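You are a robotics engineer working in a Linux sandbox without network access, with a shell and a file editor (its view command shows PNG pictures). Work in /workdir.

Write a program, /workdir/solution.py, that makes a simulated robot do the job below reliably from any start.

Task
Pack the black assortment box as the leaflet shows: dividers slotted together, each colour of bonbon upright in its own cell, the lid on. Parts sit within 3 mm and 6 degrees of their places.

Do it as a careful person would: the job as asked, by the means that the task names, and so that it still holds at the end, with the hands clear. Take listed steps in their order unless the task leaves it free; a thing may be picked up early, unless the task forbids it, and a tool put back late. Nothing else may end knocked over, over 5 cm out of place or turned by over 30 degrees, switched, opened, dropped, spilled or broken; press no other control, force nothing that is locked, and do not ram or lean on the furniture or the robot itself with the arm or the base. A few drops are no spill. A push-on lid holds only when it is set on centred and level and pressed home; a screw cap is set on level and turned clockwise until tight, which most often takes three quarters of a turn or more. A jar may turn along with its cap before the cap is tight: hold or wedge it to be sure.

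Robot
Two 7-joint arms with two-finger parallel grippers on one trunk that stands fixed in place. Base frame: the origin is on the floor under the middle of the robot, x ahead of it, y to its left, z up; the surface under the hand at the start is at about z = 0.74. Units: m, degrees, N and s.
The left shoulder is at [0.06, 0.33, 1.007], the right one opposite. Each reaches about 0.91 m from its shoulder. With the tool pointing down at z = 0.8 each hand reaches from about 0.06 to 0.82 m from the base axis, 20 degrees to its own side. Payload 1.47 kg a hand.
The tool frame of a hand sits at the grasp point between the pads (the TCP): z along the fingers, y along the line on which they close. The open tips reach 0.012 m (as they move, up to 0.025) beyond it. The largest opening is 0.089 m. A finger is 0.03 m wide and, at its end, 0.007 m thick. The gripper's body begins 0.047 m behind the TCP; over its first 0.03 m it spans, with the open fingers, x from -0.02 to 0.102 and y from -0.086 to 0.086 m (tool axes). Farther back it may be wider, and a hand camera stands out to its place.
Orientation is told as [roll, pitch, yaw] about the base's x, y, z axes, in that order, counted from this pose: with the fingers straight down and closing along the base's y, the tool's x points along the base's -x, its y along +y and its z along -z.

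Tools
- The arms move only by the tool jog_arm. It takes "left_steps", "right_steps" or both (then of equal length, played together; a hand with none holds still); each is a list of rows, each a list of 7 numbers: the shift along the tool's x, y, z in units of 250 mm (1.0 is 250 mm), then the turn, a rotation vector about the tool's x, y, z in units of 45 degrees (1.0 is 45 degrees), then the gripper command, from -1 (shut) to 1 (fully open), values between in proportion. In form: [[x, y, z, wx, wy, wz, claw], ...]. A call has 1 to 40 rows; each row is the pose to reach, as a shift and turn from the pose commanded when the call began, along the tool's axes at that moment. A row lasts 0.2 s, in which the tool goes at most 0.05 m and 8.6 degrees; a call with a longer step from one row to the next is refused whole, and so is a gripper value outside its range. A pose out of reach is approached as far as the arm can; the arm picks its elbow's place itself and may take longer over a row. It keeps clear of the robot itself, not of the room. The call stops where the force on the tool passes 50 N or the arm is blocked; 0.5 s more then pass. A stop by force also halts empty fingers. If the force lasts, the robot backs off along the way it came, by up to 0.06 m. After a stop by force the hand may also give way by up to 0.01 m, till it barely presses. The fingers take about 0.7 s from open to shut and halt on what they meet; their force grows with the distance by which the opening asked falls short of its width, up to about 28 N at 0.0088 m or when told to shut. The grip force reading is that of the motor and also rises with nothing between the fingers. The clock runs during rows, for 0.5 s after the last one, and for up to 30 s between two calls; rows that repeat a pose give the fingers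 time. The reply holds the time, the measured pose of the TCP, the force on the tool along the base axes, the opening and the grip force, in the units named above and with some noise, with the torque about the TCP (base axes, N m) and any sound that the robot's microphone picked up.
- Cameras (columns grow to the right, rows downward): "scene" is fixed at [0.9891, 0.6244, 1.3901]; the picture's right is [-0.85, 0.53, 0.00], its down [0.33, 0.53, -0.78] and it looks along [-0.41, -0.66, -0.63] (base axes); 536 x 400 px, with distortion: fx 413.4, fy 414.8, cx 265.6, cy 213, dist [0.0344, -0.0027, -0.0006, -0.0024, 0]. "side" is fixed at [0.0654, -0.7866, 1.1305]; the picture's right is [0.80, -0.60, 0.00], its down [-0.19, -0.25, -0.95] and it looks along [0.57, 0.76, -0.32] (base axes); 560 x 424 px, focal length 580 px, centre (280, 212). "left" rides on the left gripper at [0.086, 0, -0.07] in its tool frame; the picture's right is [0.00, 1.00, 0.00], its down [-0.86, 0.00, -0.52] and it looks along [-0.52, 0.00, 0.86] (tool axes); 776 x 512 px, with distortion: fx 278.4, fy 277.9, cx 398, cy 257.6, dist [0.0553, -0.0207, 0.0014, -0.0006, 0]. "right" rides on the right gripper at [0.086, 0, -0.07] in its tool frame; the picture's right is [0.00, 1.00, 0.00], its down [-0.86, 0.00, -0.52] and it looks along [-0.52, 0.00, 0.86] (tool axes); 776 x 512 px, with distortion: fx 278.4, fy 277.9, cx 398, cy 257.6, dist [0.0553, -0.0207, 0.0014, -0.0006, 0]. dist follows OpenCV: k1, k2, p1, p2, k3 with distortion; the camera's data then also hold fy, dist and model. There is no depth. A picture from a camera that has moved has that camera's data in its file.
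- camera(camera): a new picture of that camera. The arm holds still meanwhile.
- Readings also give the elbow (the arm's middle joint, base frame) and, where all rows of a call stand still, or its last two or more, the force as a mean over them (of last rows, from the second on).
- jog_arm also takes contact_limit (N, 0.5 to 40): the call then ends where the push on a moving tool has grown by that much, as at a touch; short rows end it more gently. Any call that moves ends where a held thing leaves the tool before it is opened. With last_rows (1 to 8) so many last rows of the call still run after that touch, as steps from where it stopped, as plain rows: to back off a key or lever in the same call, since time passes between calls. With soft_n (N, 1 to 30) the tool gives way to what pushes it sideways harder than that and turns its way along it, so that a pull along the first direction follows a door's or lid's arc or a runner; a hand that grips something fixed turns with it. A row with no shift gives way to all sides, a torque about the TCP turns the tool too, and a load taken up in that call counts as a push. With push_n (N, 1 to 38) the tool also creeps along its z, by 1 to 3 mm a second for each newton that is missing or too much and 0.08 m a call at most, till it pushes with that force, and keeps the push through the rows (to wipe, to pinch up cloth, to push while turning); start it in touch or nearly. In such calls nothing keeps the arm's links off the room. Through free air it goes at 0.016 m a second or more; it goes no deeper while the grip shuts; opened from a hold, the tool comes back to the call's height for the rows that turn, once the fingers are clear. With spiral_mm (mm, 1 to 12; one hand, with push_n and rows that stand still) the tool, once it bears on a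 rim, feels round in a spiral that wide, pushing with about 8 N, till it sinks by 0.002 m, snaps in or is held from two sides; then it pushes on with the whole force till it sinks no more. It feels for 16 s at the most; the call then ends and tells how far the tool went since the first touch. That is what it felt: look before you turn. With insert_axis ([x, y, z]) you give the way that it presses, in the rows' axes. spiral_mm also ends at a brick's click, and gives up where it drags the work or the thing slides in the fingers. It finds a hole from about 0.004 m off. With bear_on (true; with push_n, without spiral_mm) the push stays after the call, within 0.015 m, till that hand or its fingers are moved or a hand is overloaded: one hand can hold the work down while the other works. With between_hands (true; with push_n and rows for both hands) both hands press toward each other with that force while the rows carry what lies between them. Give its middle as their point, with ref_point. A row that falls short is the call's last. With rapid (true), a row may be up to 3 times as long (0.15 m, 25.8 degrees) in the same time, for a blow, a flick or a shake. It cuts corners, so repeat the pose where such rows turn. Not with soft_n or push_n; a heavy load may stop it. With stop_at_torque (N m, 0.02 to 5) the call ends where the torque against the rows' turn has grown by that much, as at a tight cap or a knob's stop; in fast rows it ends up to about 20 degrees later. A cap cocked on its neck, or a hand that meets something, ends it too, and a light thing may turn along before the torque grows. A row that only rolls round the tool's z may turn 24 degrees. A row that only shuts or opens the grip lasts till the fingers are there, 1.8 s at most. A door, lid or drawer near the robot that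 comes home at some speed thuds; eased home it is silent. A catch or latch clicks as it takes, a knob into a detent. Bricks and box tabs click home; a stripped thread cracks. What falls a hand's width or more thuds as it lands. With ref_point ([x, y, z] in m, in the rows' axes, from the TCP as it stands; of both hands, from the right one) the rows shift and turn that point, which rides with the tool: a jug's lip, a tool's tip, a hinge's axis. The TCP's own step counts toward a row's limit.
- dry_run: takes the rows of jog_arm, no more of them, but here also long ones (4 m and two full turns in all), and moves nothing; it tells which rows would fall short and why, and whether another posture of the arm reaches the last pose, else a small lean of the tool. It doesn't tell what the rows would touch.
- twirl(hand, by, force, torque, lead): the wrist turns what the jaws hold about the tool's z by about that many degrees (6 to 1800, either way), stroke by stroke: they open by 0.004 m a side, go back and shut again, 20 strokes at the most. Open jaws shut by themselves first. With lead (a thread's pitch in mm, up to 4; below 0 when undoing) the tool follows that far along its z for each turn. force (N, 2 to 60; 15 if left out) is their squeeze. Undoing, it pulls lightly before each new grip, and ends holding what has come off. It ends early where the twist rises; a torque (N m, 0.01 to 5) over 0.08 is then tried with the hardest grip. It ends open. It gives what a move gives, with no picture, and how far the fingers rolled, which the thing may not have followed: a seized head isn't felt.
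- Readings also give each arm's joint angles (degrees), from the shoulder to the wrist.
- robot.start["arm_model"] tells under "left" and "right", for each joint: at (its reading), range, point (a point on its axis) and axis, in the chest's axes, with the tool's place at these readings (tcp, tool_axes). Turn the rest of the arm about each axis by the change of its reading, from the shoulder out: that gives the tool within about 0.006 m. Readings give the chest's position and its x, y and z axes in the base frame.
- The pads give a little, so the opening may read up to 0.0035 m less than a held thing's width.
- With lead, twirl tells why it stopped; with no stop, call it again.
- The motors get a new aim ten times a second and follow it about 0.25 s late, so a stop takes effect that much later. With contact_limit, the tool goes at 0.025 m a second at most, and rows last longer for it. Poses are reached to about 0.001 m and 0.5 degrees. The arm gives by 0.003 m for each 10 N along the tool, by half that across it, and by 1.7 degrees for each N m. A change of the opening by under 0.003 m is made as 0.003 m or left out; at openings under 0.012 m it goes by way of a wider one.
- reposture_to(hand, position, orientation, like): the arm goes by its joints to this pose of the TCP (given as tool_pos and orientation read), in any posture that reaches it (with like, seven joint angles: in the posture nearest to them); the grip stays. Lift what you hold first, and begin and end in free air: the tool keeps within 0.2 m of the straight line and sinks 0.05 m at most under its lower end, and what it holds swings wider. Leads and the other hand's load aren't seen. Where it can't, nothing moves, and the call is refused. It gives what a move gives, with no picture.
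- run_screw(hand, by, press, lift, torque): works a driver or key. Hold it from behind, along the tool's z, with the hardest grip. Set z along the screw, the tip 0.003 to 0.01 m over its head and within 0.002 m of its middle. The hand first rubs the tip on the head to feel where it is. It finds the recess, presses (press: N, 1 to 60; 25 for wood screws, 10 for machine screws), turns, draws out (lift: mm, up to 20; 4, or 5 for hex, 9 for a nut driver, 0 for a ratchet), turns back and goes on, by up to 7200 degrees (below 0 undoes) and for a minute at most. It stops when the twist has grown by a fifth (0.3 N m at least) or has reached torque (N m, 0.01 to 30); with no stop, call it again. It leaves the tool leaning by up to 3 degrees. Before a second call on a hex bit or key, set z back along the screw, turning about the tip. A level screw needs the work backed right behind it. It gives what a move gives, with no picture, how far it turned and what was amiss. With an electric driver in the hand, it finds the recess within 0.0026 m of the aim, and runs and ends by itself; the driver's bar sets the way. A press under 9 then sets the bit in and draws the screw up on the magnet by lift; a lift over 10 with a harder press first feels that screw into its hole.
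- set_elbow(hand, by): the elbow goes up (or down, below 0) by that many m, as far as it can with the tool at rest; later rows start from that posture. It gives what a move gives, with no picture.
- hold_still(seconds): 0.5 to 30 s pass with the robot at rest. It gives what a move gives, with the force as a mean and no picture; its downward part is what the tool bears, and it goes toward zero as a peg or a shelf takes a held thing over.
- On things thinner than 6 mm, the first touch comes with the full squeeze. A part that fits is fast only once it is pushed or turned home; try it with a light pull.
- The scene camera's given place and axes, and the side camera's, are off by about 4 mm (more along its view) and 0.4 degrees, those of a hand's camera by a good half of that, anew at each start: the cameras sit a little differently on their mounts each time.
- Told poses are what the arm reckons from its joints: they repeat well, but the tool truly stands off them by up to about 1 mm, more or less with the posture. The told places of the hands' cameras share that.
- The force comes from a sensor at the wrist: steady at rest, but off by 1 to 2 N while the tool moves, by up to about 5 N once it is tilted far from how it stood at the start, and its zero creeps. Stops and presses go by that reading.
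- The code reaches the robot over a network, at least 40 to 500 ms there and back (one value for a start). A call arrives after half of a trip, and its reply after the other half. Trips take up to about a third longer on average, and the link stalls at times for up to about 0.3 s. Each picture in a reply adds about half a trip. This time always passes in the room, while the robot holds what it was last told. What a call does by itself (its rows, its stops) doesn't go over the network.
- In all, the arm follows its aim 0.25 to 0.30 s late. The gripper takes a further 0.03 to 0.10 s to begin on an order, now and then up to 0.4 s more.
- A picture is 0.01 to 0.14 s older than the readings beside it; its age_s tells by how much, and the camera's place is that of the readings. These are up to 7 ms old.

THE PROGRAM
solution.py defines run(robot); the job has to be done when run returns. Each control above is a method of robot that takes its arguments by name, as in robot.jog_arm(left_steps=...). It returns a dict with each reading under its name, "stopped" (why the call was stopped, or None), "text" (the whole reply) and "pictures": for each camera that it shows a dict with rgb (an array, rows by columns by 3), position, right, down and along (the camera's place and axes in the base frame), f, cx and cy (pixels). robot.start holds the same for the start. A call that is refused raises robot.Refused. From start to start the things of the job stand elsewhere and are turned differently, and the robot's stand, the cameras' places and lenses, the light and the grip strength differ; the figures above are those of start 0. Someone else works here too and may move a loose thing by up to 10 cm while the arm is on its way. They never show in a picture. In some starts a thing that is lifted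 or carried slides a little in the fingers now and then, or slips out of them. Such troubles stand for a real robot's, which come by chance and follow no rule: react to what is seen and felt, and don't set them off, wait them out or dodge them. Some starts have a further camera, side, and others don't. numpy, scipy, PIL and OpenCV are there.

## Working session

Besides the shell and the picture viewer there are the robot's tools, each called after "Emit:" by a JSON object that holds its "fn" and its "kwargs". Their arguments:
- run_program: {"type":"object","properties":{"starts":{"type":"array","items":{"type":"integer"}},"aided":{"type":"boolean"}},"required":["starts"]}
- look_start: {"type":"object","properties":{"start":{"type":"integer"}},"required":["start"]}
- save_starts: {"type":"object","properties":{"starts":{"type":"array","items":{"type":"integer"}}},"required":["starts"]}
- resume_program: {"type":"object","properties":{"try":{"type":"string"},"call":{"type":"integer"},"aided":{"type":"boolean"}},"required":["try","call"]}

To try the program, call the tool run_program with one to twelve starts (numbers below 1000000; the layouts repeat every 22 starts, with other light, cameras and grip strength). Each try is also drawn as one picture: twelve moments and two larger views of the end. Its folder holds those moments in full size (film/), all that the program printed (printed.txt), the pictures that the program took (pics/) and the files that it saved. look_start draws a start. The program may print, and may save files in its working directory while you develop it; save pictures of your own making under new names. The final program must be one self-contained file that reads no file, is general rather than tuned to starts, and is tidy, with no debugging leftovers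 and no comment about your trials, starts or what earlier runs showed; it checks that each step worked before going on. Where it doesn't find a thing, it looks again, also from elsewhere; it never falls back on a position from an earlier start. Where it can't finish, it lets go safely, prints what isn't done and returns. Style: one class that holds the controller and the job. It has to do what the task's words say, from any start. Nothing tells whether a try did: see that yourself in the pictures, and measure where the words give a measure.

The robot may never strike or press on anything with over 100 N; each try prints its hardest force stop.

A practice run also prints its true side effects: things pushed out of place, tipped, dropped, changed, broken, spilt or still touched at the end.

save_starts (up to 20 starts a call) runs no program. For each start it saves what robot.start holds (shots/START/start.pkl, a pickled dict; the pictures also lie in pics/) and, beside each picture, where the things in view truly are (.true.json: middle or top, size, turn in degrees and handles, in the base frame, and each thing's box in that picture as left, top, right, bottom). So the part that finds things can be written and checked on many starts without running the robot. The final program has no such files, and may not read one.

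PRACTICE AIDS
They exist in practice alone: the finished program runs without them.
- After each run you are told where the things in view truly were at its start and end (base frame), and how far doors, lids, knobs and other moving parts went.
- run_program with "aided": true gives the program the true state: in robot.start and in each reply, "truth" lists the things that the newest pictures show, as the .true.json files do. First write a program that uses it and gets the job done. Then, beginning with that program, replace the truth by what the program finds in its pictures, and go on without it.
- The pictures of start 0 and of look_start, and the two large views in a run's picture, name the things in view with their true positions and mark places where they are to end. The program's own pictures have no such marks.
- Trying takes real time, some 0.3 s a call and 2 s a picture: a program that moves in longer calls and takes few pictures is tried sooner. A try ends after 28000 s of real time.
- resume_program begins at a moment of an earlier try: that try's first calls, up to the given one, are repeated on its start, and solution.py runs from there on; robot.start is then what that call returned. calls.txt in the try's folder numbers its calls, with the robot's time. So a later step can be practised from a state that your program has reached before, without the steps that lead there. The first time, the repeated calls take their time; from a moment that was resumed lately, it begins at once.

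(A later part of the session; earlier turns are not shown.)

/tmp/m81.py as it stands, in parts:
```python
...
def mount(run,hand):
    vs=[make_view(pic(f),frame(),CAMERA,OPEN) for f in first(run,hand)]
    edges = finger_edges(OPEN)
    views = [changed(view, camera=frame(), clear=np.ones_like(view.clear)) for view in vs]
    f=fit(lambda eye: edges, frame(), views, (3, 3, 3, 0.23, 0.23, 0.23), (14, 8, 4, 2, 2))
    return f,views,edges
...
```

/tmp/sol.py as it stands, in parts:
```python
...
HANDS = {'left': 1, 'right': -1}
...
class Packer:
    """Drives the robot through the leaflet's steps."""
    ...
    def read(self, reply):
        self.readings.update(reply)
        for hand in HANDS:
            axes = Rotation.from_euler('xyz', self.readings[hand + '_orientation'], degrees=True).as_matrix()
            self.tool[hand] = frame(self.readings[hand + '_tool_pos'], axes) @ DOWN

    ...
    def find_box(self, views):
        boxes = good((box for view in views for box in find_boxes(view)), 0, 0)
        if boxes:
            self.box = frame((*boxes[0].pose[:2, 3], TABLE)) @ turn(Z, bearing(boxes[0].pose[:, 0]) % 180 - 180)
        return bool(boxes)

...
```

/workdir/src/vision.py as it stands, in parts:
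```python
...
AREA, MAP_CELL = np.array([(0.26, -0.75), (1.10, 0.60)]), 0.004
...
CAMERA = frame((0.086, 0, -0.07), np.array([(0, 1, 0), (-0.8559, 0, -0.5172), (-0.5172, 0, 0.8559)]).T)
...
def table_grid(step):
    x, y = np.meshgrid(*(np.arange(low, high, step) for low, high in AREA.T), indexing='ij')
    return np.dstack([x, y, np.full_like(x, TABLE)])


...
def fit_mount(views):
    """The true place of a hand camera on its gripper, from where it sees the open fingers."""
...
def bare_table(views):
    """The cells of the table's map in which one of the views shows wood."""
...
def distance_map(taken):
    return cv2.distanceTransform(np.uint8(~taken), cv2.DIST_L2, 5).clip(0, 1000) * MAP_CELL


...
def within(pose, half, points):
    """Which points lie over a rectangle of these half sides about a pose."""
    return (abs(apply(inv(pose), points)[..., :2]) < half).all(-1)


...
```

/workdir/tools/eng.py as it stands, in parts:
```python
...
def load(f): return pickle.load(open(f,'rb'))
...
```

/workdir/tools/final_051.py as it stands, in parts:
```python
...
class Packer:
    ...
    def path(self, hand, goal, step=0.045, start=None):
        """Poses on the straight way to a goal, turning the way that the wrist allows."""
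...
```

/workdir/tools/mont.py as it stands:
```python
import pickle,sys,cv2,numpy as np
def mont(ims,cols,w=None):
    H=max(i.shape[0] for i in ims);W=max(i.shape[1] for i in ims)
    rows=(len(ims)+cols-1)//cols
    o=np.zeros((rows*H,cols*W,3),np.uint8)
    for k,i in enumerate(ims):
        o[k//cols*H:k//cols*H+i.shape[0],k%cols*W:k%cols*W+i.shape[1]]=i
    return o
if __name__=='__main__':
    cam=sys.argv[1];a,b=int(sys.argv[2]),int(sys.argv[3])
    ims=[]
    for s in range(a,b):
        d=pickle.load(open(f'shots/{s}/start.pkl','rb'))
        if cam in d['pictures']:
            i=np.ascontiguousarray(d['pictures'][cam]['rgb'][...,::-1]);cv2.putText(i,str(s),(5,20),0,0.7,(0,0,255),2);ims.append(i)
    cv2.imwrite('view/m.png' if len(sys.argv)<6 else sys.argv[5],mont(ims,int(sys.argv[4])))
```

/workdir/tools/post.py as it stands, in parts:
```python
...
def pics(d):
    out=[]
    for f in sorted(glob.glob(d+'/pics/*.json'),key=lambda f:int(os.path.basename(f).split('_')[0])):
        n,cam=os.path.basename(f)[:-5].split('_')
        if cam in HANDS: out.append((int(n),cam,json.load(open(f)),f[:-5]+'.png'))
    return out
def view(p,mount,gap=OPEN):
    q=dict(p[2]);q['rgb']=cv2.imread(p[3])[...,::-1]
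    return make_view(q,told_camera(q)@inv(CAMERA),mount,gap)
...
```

View /tmp/ov051.png

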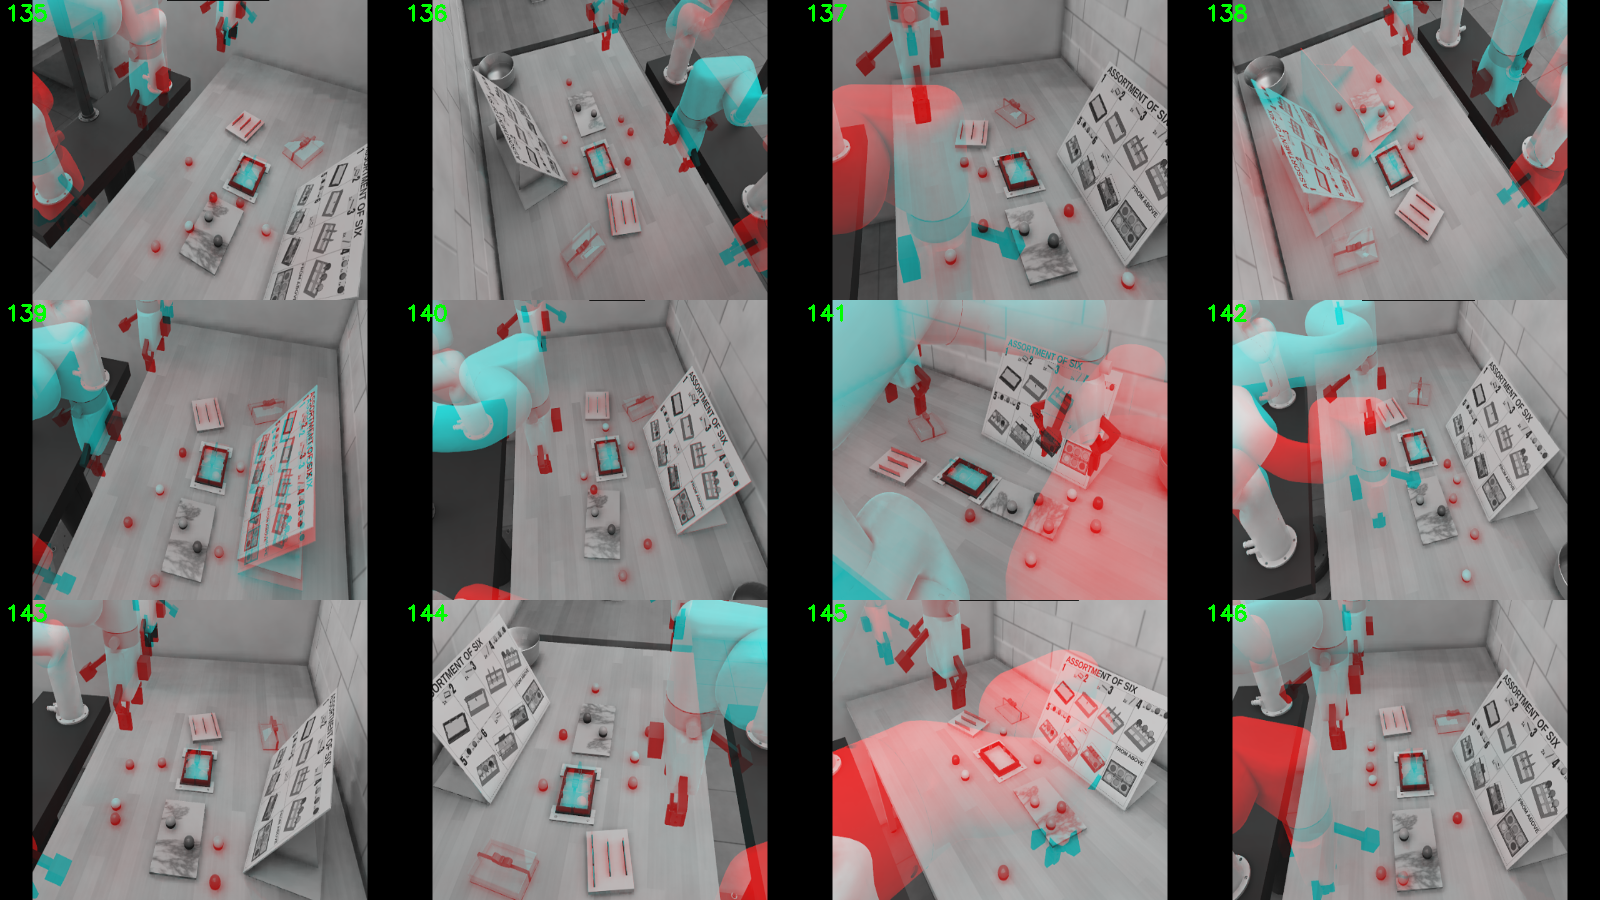

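View /tmp/ov047.png

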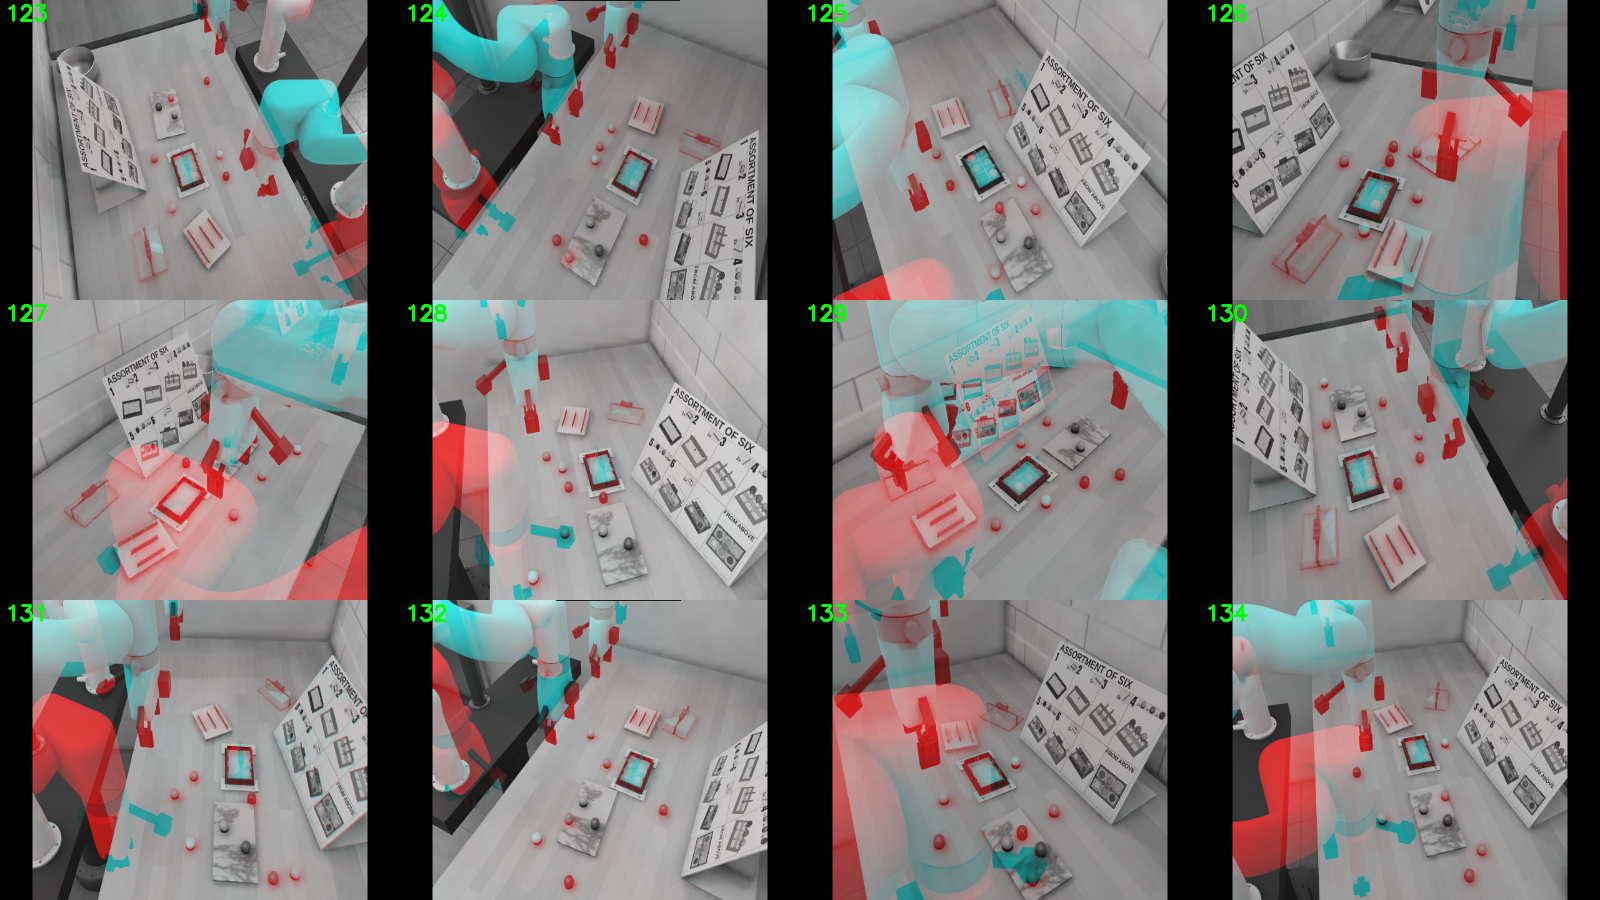

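View /tmp/ov046.png

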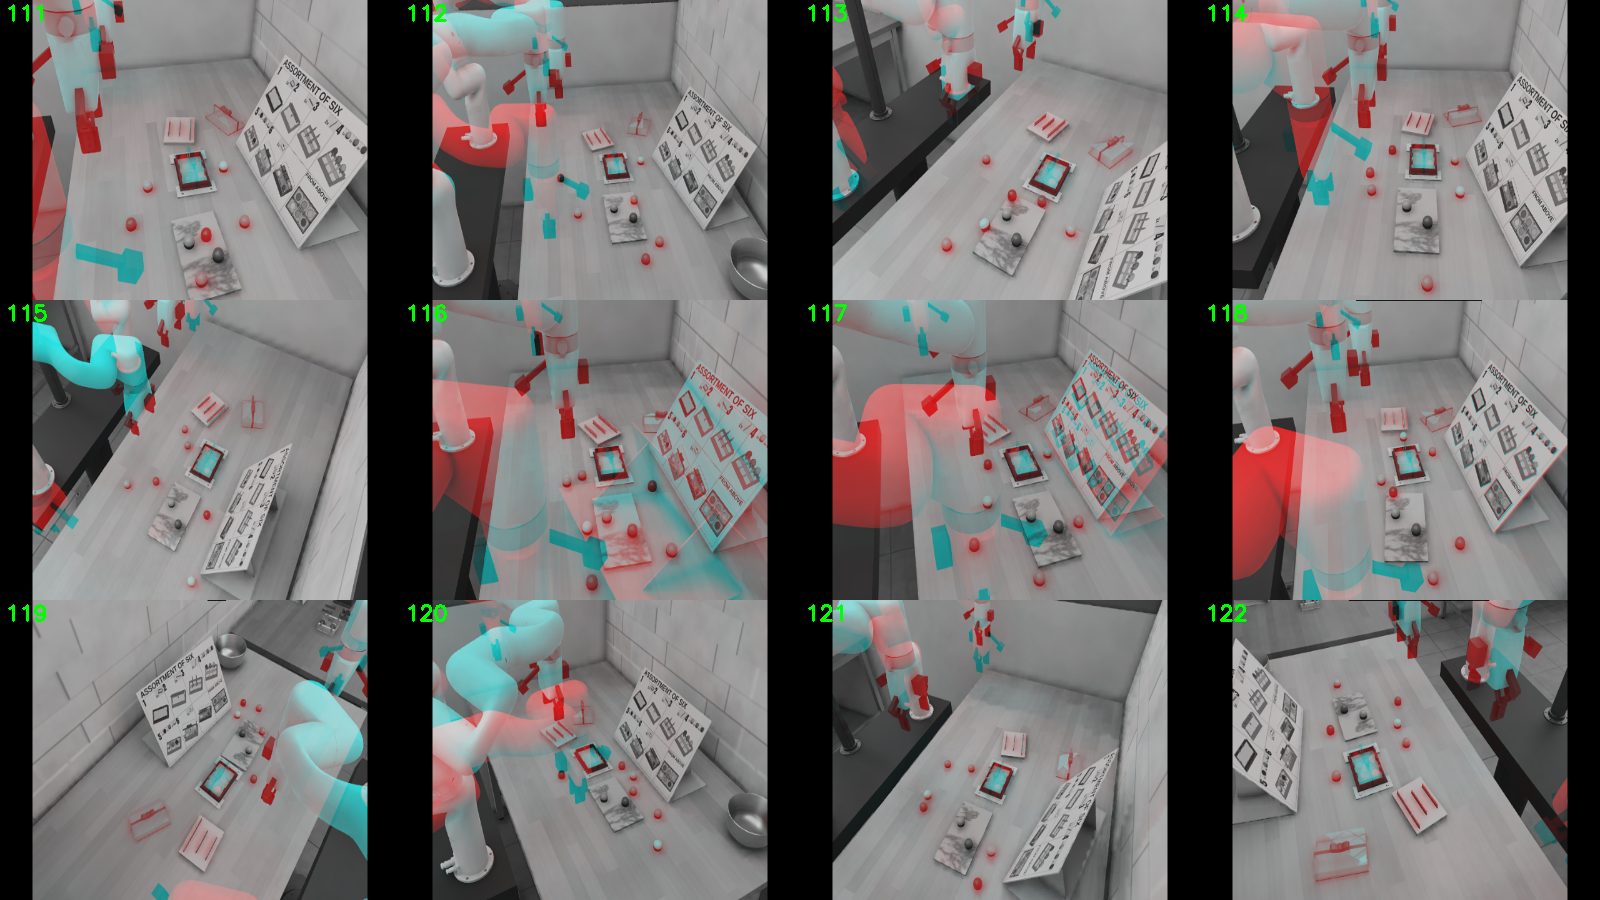

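```bash
cd /workdir
cat > tools/ov.py <<'E'
# first/last film frame overlay of each try of a run
import glob,cv2,numpy as np,sys
sys.path.insert(0,'/workdir/tools')
from mont import mont
ims=[]
for d in sorted(glob.glob(f'/workdir/runs/{sys.argv[1]}_*')):
    f=sorted(glob.glob(d+'/film/*.png'))
    ga,gb=[cv2.cvtColor(cv2.imread(x),cv2.COLOR_BGR2GRAY) for x in (f[0],f[-1])]
    im=cv2.resize(np.dstack([ga,ga,gb]),(400,300));cv2.putText(im,d.split('start')[-1],(5,20),0,0.7,(0,255,0),2);ims.append(im)
cv2.imwrite('/tmp/ov.png',mont(ims,4))
E
ls shots/6 shots/6/pics; grep -l leaflet shots/*/pics/*.true.json | wc -l; python3 - <<'E'
import json,glob
for s in (0,6,7):
    for f in glob.glob(f'/workdir/shots/{s}/pics/*.true.json'):
        j=json.load(open(f));
        t=j if isinstance(j,list) else j.get('things',j)
        print(f,[x.get('name') for x in t] if isinstance(t,list) else list(t))
E
grep -rl leaflet runs/*/ --include=*.txt --include=*.json | head; cat tools/devwrap.py
```

```text
shots/6:
pics
start.pkl

shots/6/pics:
000_left.json
000_left.png
000_left.true.json
000_right.json
000_right.png
000_right.true.json
000_scene.json
000_scene.png
000_scene.true.json
000_side.json
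000_side.png
000_side.true.json
16
/workdir/shots/0/pics/000_side.true.json ['long divider', 'short divider', 'short divider', 'lemon bonbon', 'espresso bonbon', 'cherry bonbon', 'apricot bonbon', 'coconut bonbon', 'lime bonbon', 'clear gift lid', 'rose bonbon', 'marble slab', 'blueberry bonbon', 'divider holder', 'assortment box']
/workdir/shots/0/pics/000_scene.true.json ['long divider', 'short divider', 'short divider', 'lemon bonbon', 'espresso bonbon', 'cherry bonbon', 'apricot bonbon', 'coconut bonbon', 'lime bonbon', 'clear gift lid', 'rose bonbon', 'marble slab', 'blueberry bonbon', 'divider holder', 'assortment box']
/workdir/shots/0/pics/000_right.true.json ['long divider', 'short divider', 'short divider', 'lemon bonbon', 'espresso bonbon', 'cherry bonbon', 'apricot bonbon', 'coconut bonbon', 'lime bonbon', 'clear gift lid', 'rose bonbon', 'marble slab', 'blueberry bonbon', 'divider holder', 'assortment box']
/workdir/shots/0/pics/000_left.true.json ['long divider', 'short divider', 'short divider', 'lemon bonbon', 'espresso bonbon', 'cherry bonbon', 'apricot bonbon', 'coconut bonbon', 'lime bonbon', 'clear gift lid', 'rose bonbon', 'marble slab', 'blueberry bonbon', 'divider holder', 'assortment box']
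/workdir/shots/6/pics/000_side.true.json ['long divider', 'short divider', 'short divider', 'lemon bonbon', 'espresso bonbon', 'cherry bonbon', 'apricot bonbon', 'coconut bonbon', 'lime bonbon', 'clear gift lid', 'rose bonbon', 'marble slab', 'blueberry bonbon', 'divider holder', 'assortment box']
/workdir/shots/6/pics/000_scene.true.json ['long divider', 'short divider', 'short divider', 'lemon bonbon', 'espresso bonbon', 'cherry bonbon', 'apricot bonbon', 'coconut bonbon', 'lime bonbon', 'clear gift lid', 'rose bonbon', 'marble slab', 'blueberry bonbon', 'divider holder', 'assortment box']
/workdir/shots/6/pics/000_right.true.json ['long divider', 'short divider', 'short divider', 'lemon bonbon', 'espresso bonbon', 'cherry bonbon', 'apricot bonbon', 'coconut bonbon', 'lime bonbon', 'clear gift lid', 'rose bonbon', 'marble slab', 'blueberry bonbon', 'divider holder', 'assortment box']
/workdir/shots/6/pics/000_left.true.json ['long divider', 'short divider', 'short divider', 'lemon bonbon', 'espresso bonbon', 'cherry bonbon', 'apricot bonbon', 'coconut bonbon', 'lime bonbon', 'clear gift lid', 'rose bonbon', 'marble slab', 'blueberry bonbon', 'divider holder', 'assortment box']
/workdir/shots/7/pics/000_side.true.json ['long divider', 'short divider', 'short divider', 'lemon bonbon', 'espresso bonbon', 'cherry bonbon', 'apricot bonbon', 'coconut bonbon', 'lime bonbon', 'clear gift lid', 'rose bonbon', 'marble slab', 'divider holder', 'blueberry bonbon', 'assortment box']
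/workdir/shots/7/pics/000_scene.true.json ['long divider', 'short divider', 'short divider', 'lemon bonbon', 'espresso bonbon', 'cherry bonbon', 'apricot bonbon', 'coconut bonbon', 'lime bonbon', 'clear gift lid', 'rose bonbon', 'marble slab', 'divider holder', 'blueberry bonbon', 'assortment box']
/workdir/shots/7/pics/000_right.true.json ['long divider', 'short divider', 'short divider', 'lemon bonbon', 'espresso bonbon', 'cherry bonbon', 'apricot bonbon', 'coconut bonbon', 'lime bonbon', 'clear gift lid', 'rose bonbon', 'marble slab', 'divider holder', 'blueberry bonbon', 'assortment box']
/workdir/shots/7/pics/000_left.true.json ['long divider', 'short divider', 'short divider', 'lemon bonbon', 'espresso bonbon', 'cherry bonbon', 'apricot bonbon', 'coconut bonbon', 'lime bonbon', 'clear gift lid', 'rose bonbon', 'marble slab', 'divider holder', 'blueberry bonbon', 'assortment box']
runs/007_start0/printed.txt
runs/013_start0/log.txt
runs/013_start10/log.txt
runs/013_start16/log.txt
runs/013_start2/log.txt

# ---- development logging ----
import pickle as _pk, traceback as _tb, copy as _cp, glob as _gl
_log = open('log.txt', 'w'); _S = Record(n=0, views=[], packer=None, cur=[], states={})
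def L(*a): print(*a, file=_log, flush=True)
def _r(v, k=1, n=1): return '[' + ' '.join(f'{x * k:.{n}f}' for x in np.ravel(v)) + ']'
def _rv(T): return Rotation.from_matrix(T[:3, :3]).as_rotvec(degrees=True)
_SKIP = ('<module>', 'run', 'pack', 'put', 'w', 'jog', '_jog', '_look', '<genexpr>', '_plan', '_fit', 'glide', 'move', 'traced', 'fetch', '<listcomp>')
def _who(): return '/'.join(f.name for f in _tb.extract_stack()[:-2] if f.name not in _SKIP and 'solution' in f.filename)
def _truth(name, p):
    c = [t for t in _S.cur if name.split()[0] in t['name']]
    if not c: return ''
    t = min(c, key=lambda t: norm(np.array(t['centre']) - p))
    return f"TRUE {_r(t['centre'], 1e3, 0)} y{t['yaw']:.0f} t{t['tilt']}"
class _Robot:
    def __init__(s, r): s.r = r; s.start = r.start; s.Refused = r.Refused
    def __getattr__(s, k):
        def w(**kw):
            try: o = getattr(s.r, k)(**kw)
            except s.Refused as e: L('!! REFUSED', k, e); raise
            _S.n += 1; _S.last = o
            if k == 'camera': _S.cur = o.get('truth') or []
            if k == 'reposture_to': L(f"{_S.n} !! REPOSTURE {kw['hand']} {o[kw['hand'] + '_joint angles']} {o['stopped']}")
            return o
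        return w
_jog0, _look0, _plan0, _fit0, _run0 = Packer.jog, Packer.look, Packer.plan, fit_thing, run
def _jog(s, paths, **o):
    r = _jog0(s, paths, **o); R = s.readings
    for h, p in paths.items():
        e = s.tool[h][:3, 3] - p[-1][:3, 3]
        note = [l[:170] for l in R['text'].split('\n') if not l.startswith(('left_', 'right_', 't:', 'chest', 'left joints', 'right joints'))]
        if any('left the tool' in l or 'reach' in l or 'blocked' in l or 'heard' in l or 'sound' in l for l in note): note.insert(0, '!!')
        L(f"{_S.n} t{R['t']:.0f} {_who()} {h[0]} {_r(s.tool[h][:3, 3], 1e3)} e{_r(e, 1e3)}{norm(_rv(s.tool[h] @ inv(p[-1]))):.1f} F{_r(R[h + '_wrist_force'])} g{R[h + '_finger_gap'] * 1e3:.1f}/{R[h + '_grasp_force']} q{_r(np.array(R[h + '_joint angles'])[[0, 2, 6]], 1, 0)}", *note)
    return r
def _look(s, h):
    v = _look0(s, h); p = _S.last['pictures'][h]
    _S.views.append(dict(n=_S.n, hand=h, who=_who(), pic={k: x for k, x in p.items() if k != 'rgb'}, tool=v.tool, mount=s.mount[h], gap=v.gap, truth=_S.cur, box=s.box))
    _S.packer = s; L(f'{_S.n} LOOK {_who()} {h[0]}')
    if h in s.loads:
        ld = s.loads[h]; P = s.tool[h] @ ld.held; c = apply(P, {'lid': 0.026}.get(ld.name, 0.011 if ld.name in DIVIDERS else 0.001) * Z)
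        T = [t for t in _S.cur if ld.name.split()[0] in t['name']]
        if T: t = min(T, key=lambda t: norm(t['centre'] - c)); L(f"   HELD {ld.name} true-thought(tool) {_r((t['centre'] - c) @ s.tool[h][:3, :3], 1e3)} tilt {t['tilt']} vs {lean(P):.0f}")
    return v
def _plan(s, thing, *a, **k):
    p = _plan0(s, thing, *a, **k); t = thing.pose @ p.grip.pose
    L(f'   PLAN {thing.name} {_r(thing.pose[:3, 3], 1e3, 0)} lean {lean(thing.pose):.0f} {p.hand} yaw {wrap(bearing(t[:, 1]) - 90):.0f} tilt {np.degrees(np.arcsin(t[2, 0])):.0f} cost {p.cost:.2f} crowd {s.crowding(thing, p.grip):.2f} room {s.room(t):.3f} twist {posture(p.hand, t).twist:.0f} spare {posture(p.hand, t).spare:.3f}')
    return p
def _line(f, pose, w):
    d = inv(pose) @ f.pose
    L(f'   FIT {w} {f.name} {_r(f.pose[:3, 3], 1e3)} y{bearing(f.pose[:, 0]):.1f} l{lean(f.pose):.1f} d{_r(f.pose[:3, 3] - pose[:3, 3], 1e3)}{_r(_rv(d))} {f.share:.2f}/{f.count}', _truth(f.name, f.pose[:3, 3]) if f.pose[2, 3] > .5 else '')
def _fit(name, pose, views, *a, **k):
    f = _fit0(name, pose, views, *a, **k); w = _who()
    if 'find_' not in w and 'best_stance' not in w and '_in_cell' not in w: _line(f, pose, w.replace('/refine', '').split('/')[-1])
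    return f
Packer.jog, Packer.look, Packer.plan, fit_thing = _jog, _look, _plan, _fit
_bs0, _ff0 = best_stance, find_fallen
def best_stance(b, v): f = _bs0(b, v); _line(f, b.pose, 'stance'); return f
_oc0 = offset_in_cell
def offset_in_cell(n, seat, v):
    o = _oc0(n, seat, v)
    L('   !! CELL none' if o is None else '   CELL ' + _r(o[:2], 1e3), n, _r(seat[:2, 3], 1e3), _truth(n, seat[:3, 3]))
    return o
def find_fallen(*a):
    fs = _ff0(*a)
    for f in fs: _line(f, f.pose, 'fallen')
    return fs
def _trace(name):
    f = getattr(Packer, name)
    def traced(s, *a, **k):
        if name == 'put': _S.states[_S.n] = _cp.deepcopy({k: v for k, v in vars(s).items() if k not in ('robot', 'readings')}); L('== PUT', a[0], 'at call', _S.n)
        elif name != 'take': L('   !!', name, *[x for x in a if isinstance(x, str)])
        r = f(s, *a, **k)
        if name == 'take' and not r: L('   !! take failed', a[0].name)
        return r
    setattr(Packer, name, traced)
for _n in ('put', 'take', 'search', 'nudge', 'hand_over', 'set_down', 'start_afresh', 'search_box', 'lift_out', 'draw_nearer'): _trace(_n)
def dump():
    s = _S.packer; _S.states[_S.n] = {k: v for k, v in vars(s).items() if k not in ('robot', 'readings')}
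    _pk.dump(dict(views=_S.views, mount=s.mount, to_tall=s.to_tall, to_low=s.to_low, sightings=s.sightings, states=_S.states), open('views.pkl', 'wb'))
def run(robot):
    try: _run0(_Robot(robot))
    except Exception: L('!!', _tb.format_exc()); print(_tb.format_exc()[-300:])
    dump()
def revive(robot, name, call):
    """A Packer as it was at a call where a put began (or at the end of that try)."""
    D = _pk.load(open(f'/workdir/runs/{name}/views.pkl', 'rb'))
    r = _Robot(robot); st = dict(r.hold_still(seconds=0.5)); st['pictures'] = {h: r.camera(camera=h)['pictures'][h] for h in HANDS}; r.start = st
    s = Packer(r); _S.packer = s
    if 'states' in D: vars(s).update({k: v for k, v in D['states'][call].items() if k not in ('aim', 'tool', 'gap', 'loads')})
    else: s.mount = D['mount']; s.to_tall, s.to_low = D['to_tall'], D['to_low']; s.box = D['views'][-1]['box']
    for t in s.sightings: t.hidden = getattr(t, 'hidden', 0.008 * getattr(t, 'in_holder', 0))
    return s

def go_on(robot, name, call, upto=10, prepare=None):
    try:
        s = revive(robot, name, call)
        if prepare: prepare(s)
        for nm, seat in STEPS[len(s.done):upto]:
            s.put(nm, seat); s.done.append((nm, seat))
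        s.park()
    except Exception: L('!!', _tb.format_exc()); print(_tb.format_exc()[-300:])
    dump()
```

Emit:
{"fn": "look_start", "kwargs": {"start": 138}}

```text
t: 0.0
left_tool_pos: [0.3828, 0.2606, 1.0849]
left_orientation: [-0.1, 0.2, 0.1]
left_wrist_force: [0.0, 0.0, 0.0]
left_ft_torque: [0.0, 0.0, 0.0]
left_finger_gap: 0.0889
left_grasp_force: 0.1
left_joint angles: [50.6, -33.5, -27.7, 123.8, -14.8, 86.8, -152.0]
left_elbow: [0.0011, 0.441, 1.277]
right_tool_pos: [0.4403, -0.1423, 1.0019]
right_orientation: [0.0, 0.0, -0.1]
right_wrist_force: [0.0, 0.0, 0.0]
right_ft_torque: [0.0, 0.0, 0.0]
right_finger_gap: 0.0889
right_grasp_force: 0.1
right_joint angles: [83.4, -16.7, -51.7, 121.4, -13.9, 69.7, -142.1]
right_elbow: [0.095, -0.3869, 1.297]
chest position: [0.0, -0.0001, 1.0067]
chest axes: [[1.0, -0.0004, 0.0], [0.0004, 1.0, 0.0], [0.0, 0.0, 1.0]]
pictures: runs/052_start138/pics/000_scene.png, runs/052_start138/pics/000_right.png, runs/052_start138/pics/000_left.png, runs/052_start138/pics/000_side.png
```

```bash
cd /workdir && python3 - <<'E'
import json,glob,cv2,numpy as np
seen={}
for f in sorted(glob.glob('/workdir/shots/*/pics/*.true.json')):
    j=json.load(open(f));t=j if isinstance(j,list) else j.get('things',j)
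    for x in t:
        if 'leaflet' in x['name']: seen[int(f.split('/')[3])]={k:v for k,v in x.items() if k!='box'}
for k in sorted(seen): print(k,seen[k])
import sys;sys.path.insert(0,'tools')
from mont import mont
cv2.imwrite('/tmp/a.png',mont([cv2.resize(cv2.imread(f'shots/6/pics/000_{c}.png'),None,fx=1.4,fy=1.4) for c in ('scene','side')]+[cv2.imread(f'runs/051_start138/pics/{f}') for f in sorted(__import__('os').listdir('runs/051_start138/pics'),key=lambda f:int(f.split('_')[0])) if f.endswith('.png') and ('left' in f or 'right' in f)][4:8],2))
E
grep -h leaflet runs/007_start0/printed.txt runs/013_start*/log.txt | cut -c1-250 | head -5
```

```text
10 {'name': 'leaflet', 'centre': [0.858, -0.219, 0.873], 'size': [0.42, 0.193, 0.265], 'yaw': -89.0, 'tilt': 0, 'foot_top_z': [0.74, 1.005]}
12 {'name': 'leaflet', 'centre': [0.947, -0.197, 0.873], 'size': [0.42, 0.193, 0.265], 'yaw': -101.0, 'tilt': 0, 'foot_top_z': [0.74, 1.005]}
20 {'name': 'leaflet', 'centre': [0.83, -0.191, 0.873], 'size': [0.42, 0.193, 0.265], 'yaw': -94.0, 'tilt': 0, 'foot_top_z': [0.74, 1.005]}
28 {'name': 'leaflet', 'centre': [0.879, -0.026, 0.873], 'size': [0.42, 0.193, 0.265], 'yaw': -83.0, 'tilt': 0, 'foot_top_z': [0.74, 1.005]}
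   TRUE leaflet [0.983, -0.089, 0.873] -91.0 0 [0.74, 1.005]
END leaflet [0.983, -0.089, 0.873] -91.0 0
END leaflet [0.858, -0.219, 0.873] -89.0 0
END leaflet [0.958, -0.005, 0.873] -90.0 0
END leaflet [0.963, -0.077, 0.873] -79.0 0
```

View /tmp/a.png

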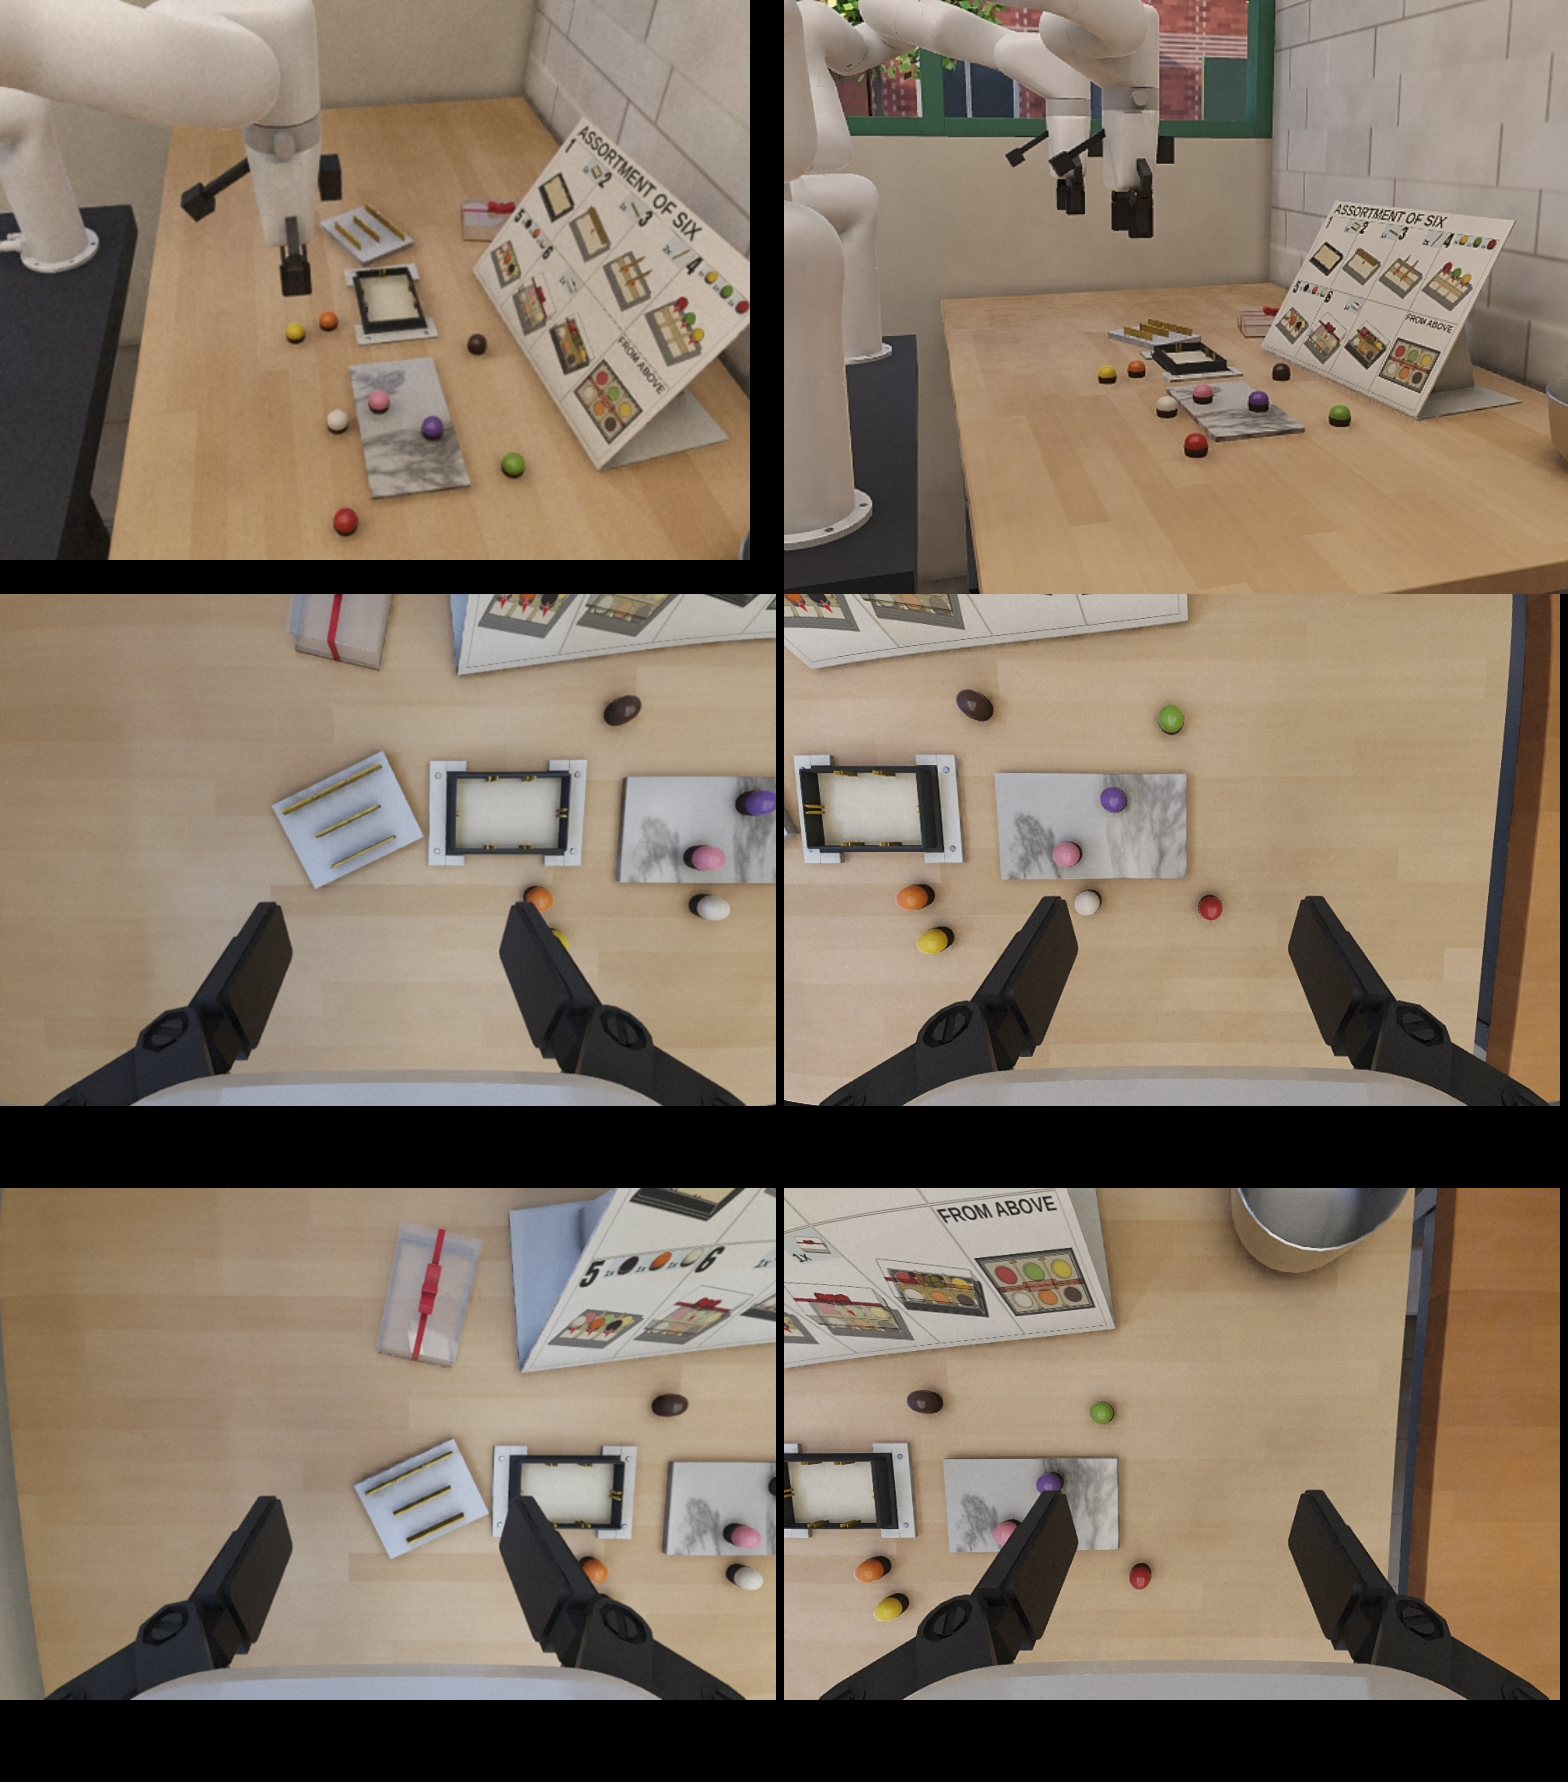

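```bash
cd /workdir && cat > tools/leaf.py <<'E'
# offline: rebuild the map of a try from its pictures; measure the leaflet
exec(open('/workdir/tools/post.py').read().split("if __name__")[0])
class Stub: 
    Refused=Exception
def packer(d):
    P=pics(d); s=Packer.__new__(Packer); s.sightings=[];s.done=[];s.loads={};s.bad_grips=[];s.last_seen={}
    s.mount={h:fit_mount([view(p,CAMERA) for p in P[:8] if p[1]==h]) for h in HANDS}
    views=[view(p,s.mount[p[1]]) for p in P[:8]]
    s.find_box(views); s.views=views; s.P=P
    grid,bare=table_grid(MAP_CELL),bare_table(views)
    big=~bare&~within(s.box,(0.11,0.075),grid)&(grid[...,0]>0.55)
    s.to_tall=distance_map(big&(distance_map(distance_map(~big)>0.075)<0.105)); s.to_low=distance_map(~bare); s.bare=bare
    return s
E
cat > /tmp/a.py <<'E'
exec(open('/workdir/tools/leaf.py').read())
ims=[]
for d in ['051_start138','051_start139','047_start129','047_start131','046_start118','051_start143']:
    s=packer('/workdir/runs/'+d)
    im=np.zeros(s.to_tall.shape+(3,),np.uint8)+200;im[s.to_low==0]=(120,120,120);im[s.to_tall==0]=(0,0,160)
    ims.append(cv2.resize(np.ascontiguousarray(im[::-1,::-1]),None,fx=2,fy=2,interpolation=0))
cv2.imwrite('/tmp/a.png',mont(ims,2))
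E
python3 /tmp/a.py
```

```text
(no output)
```

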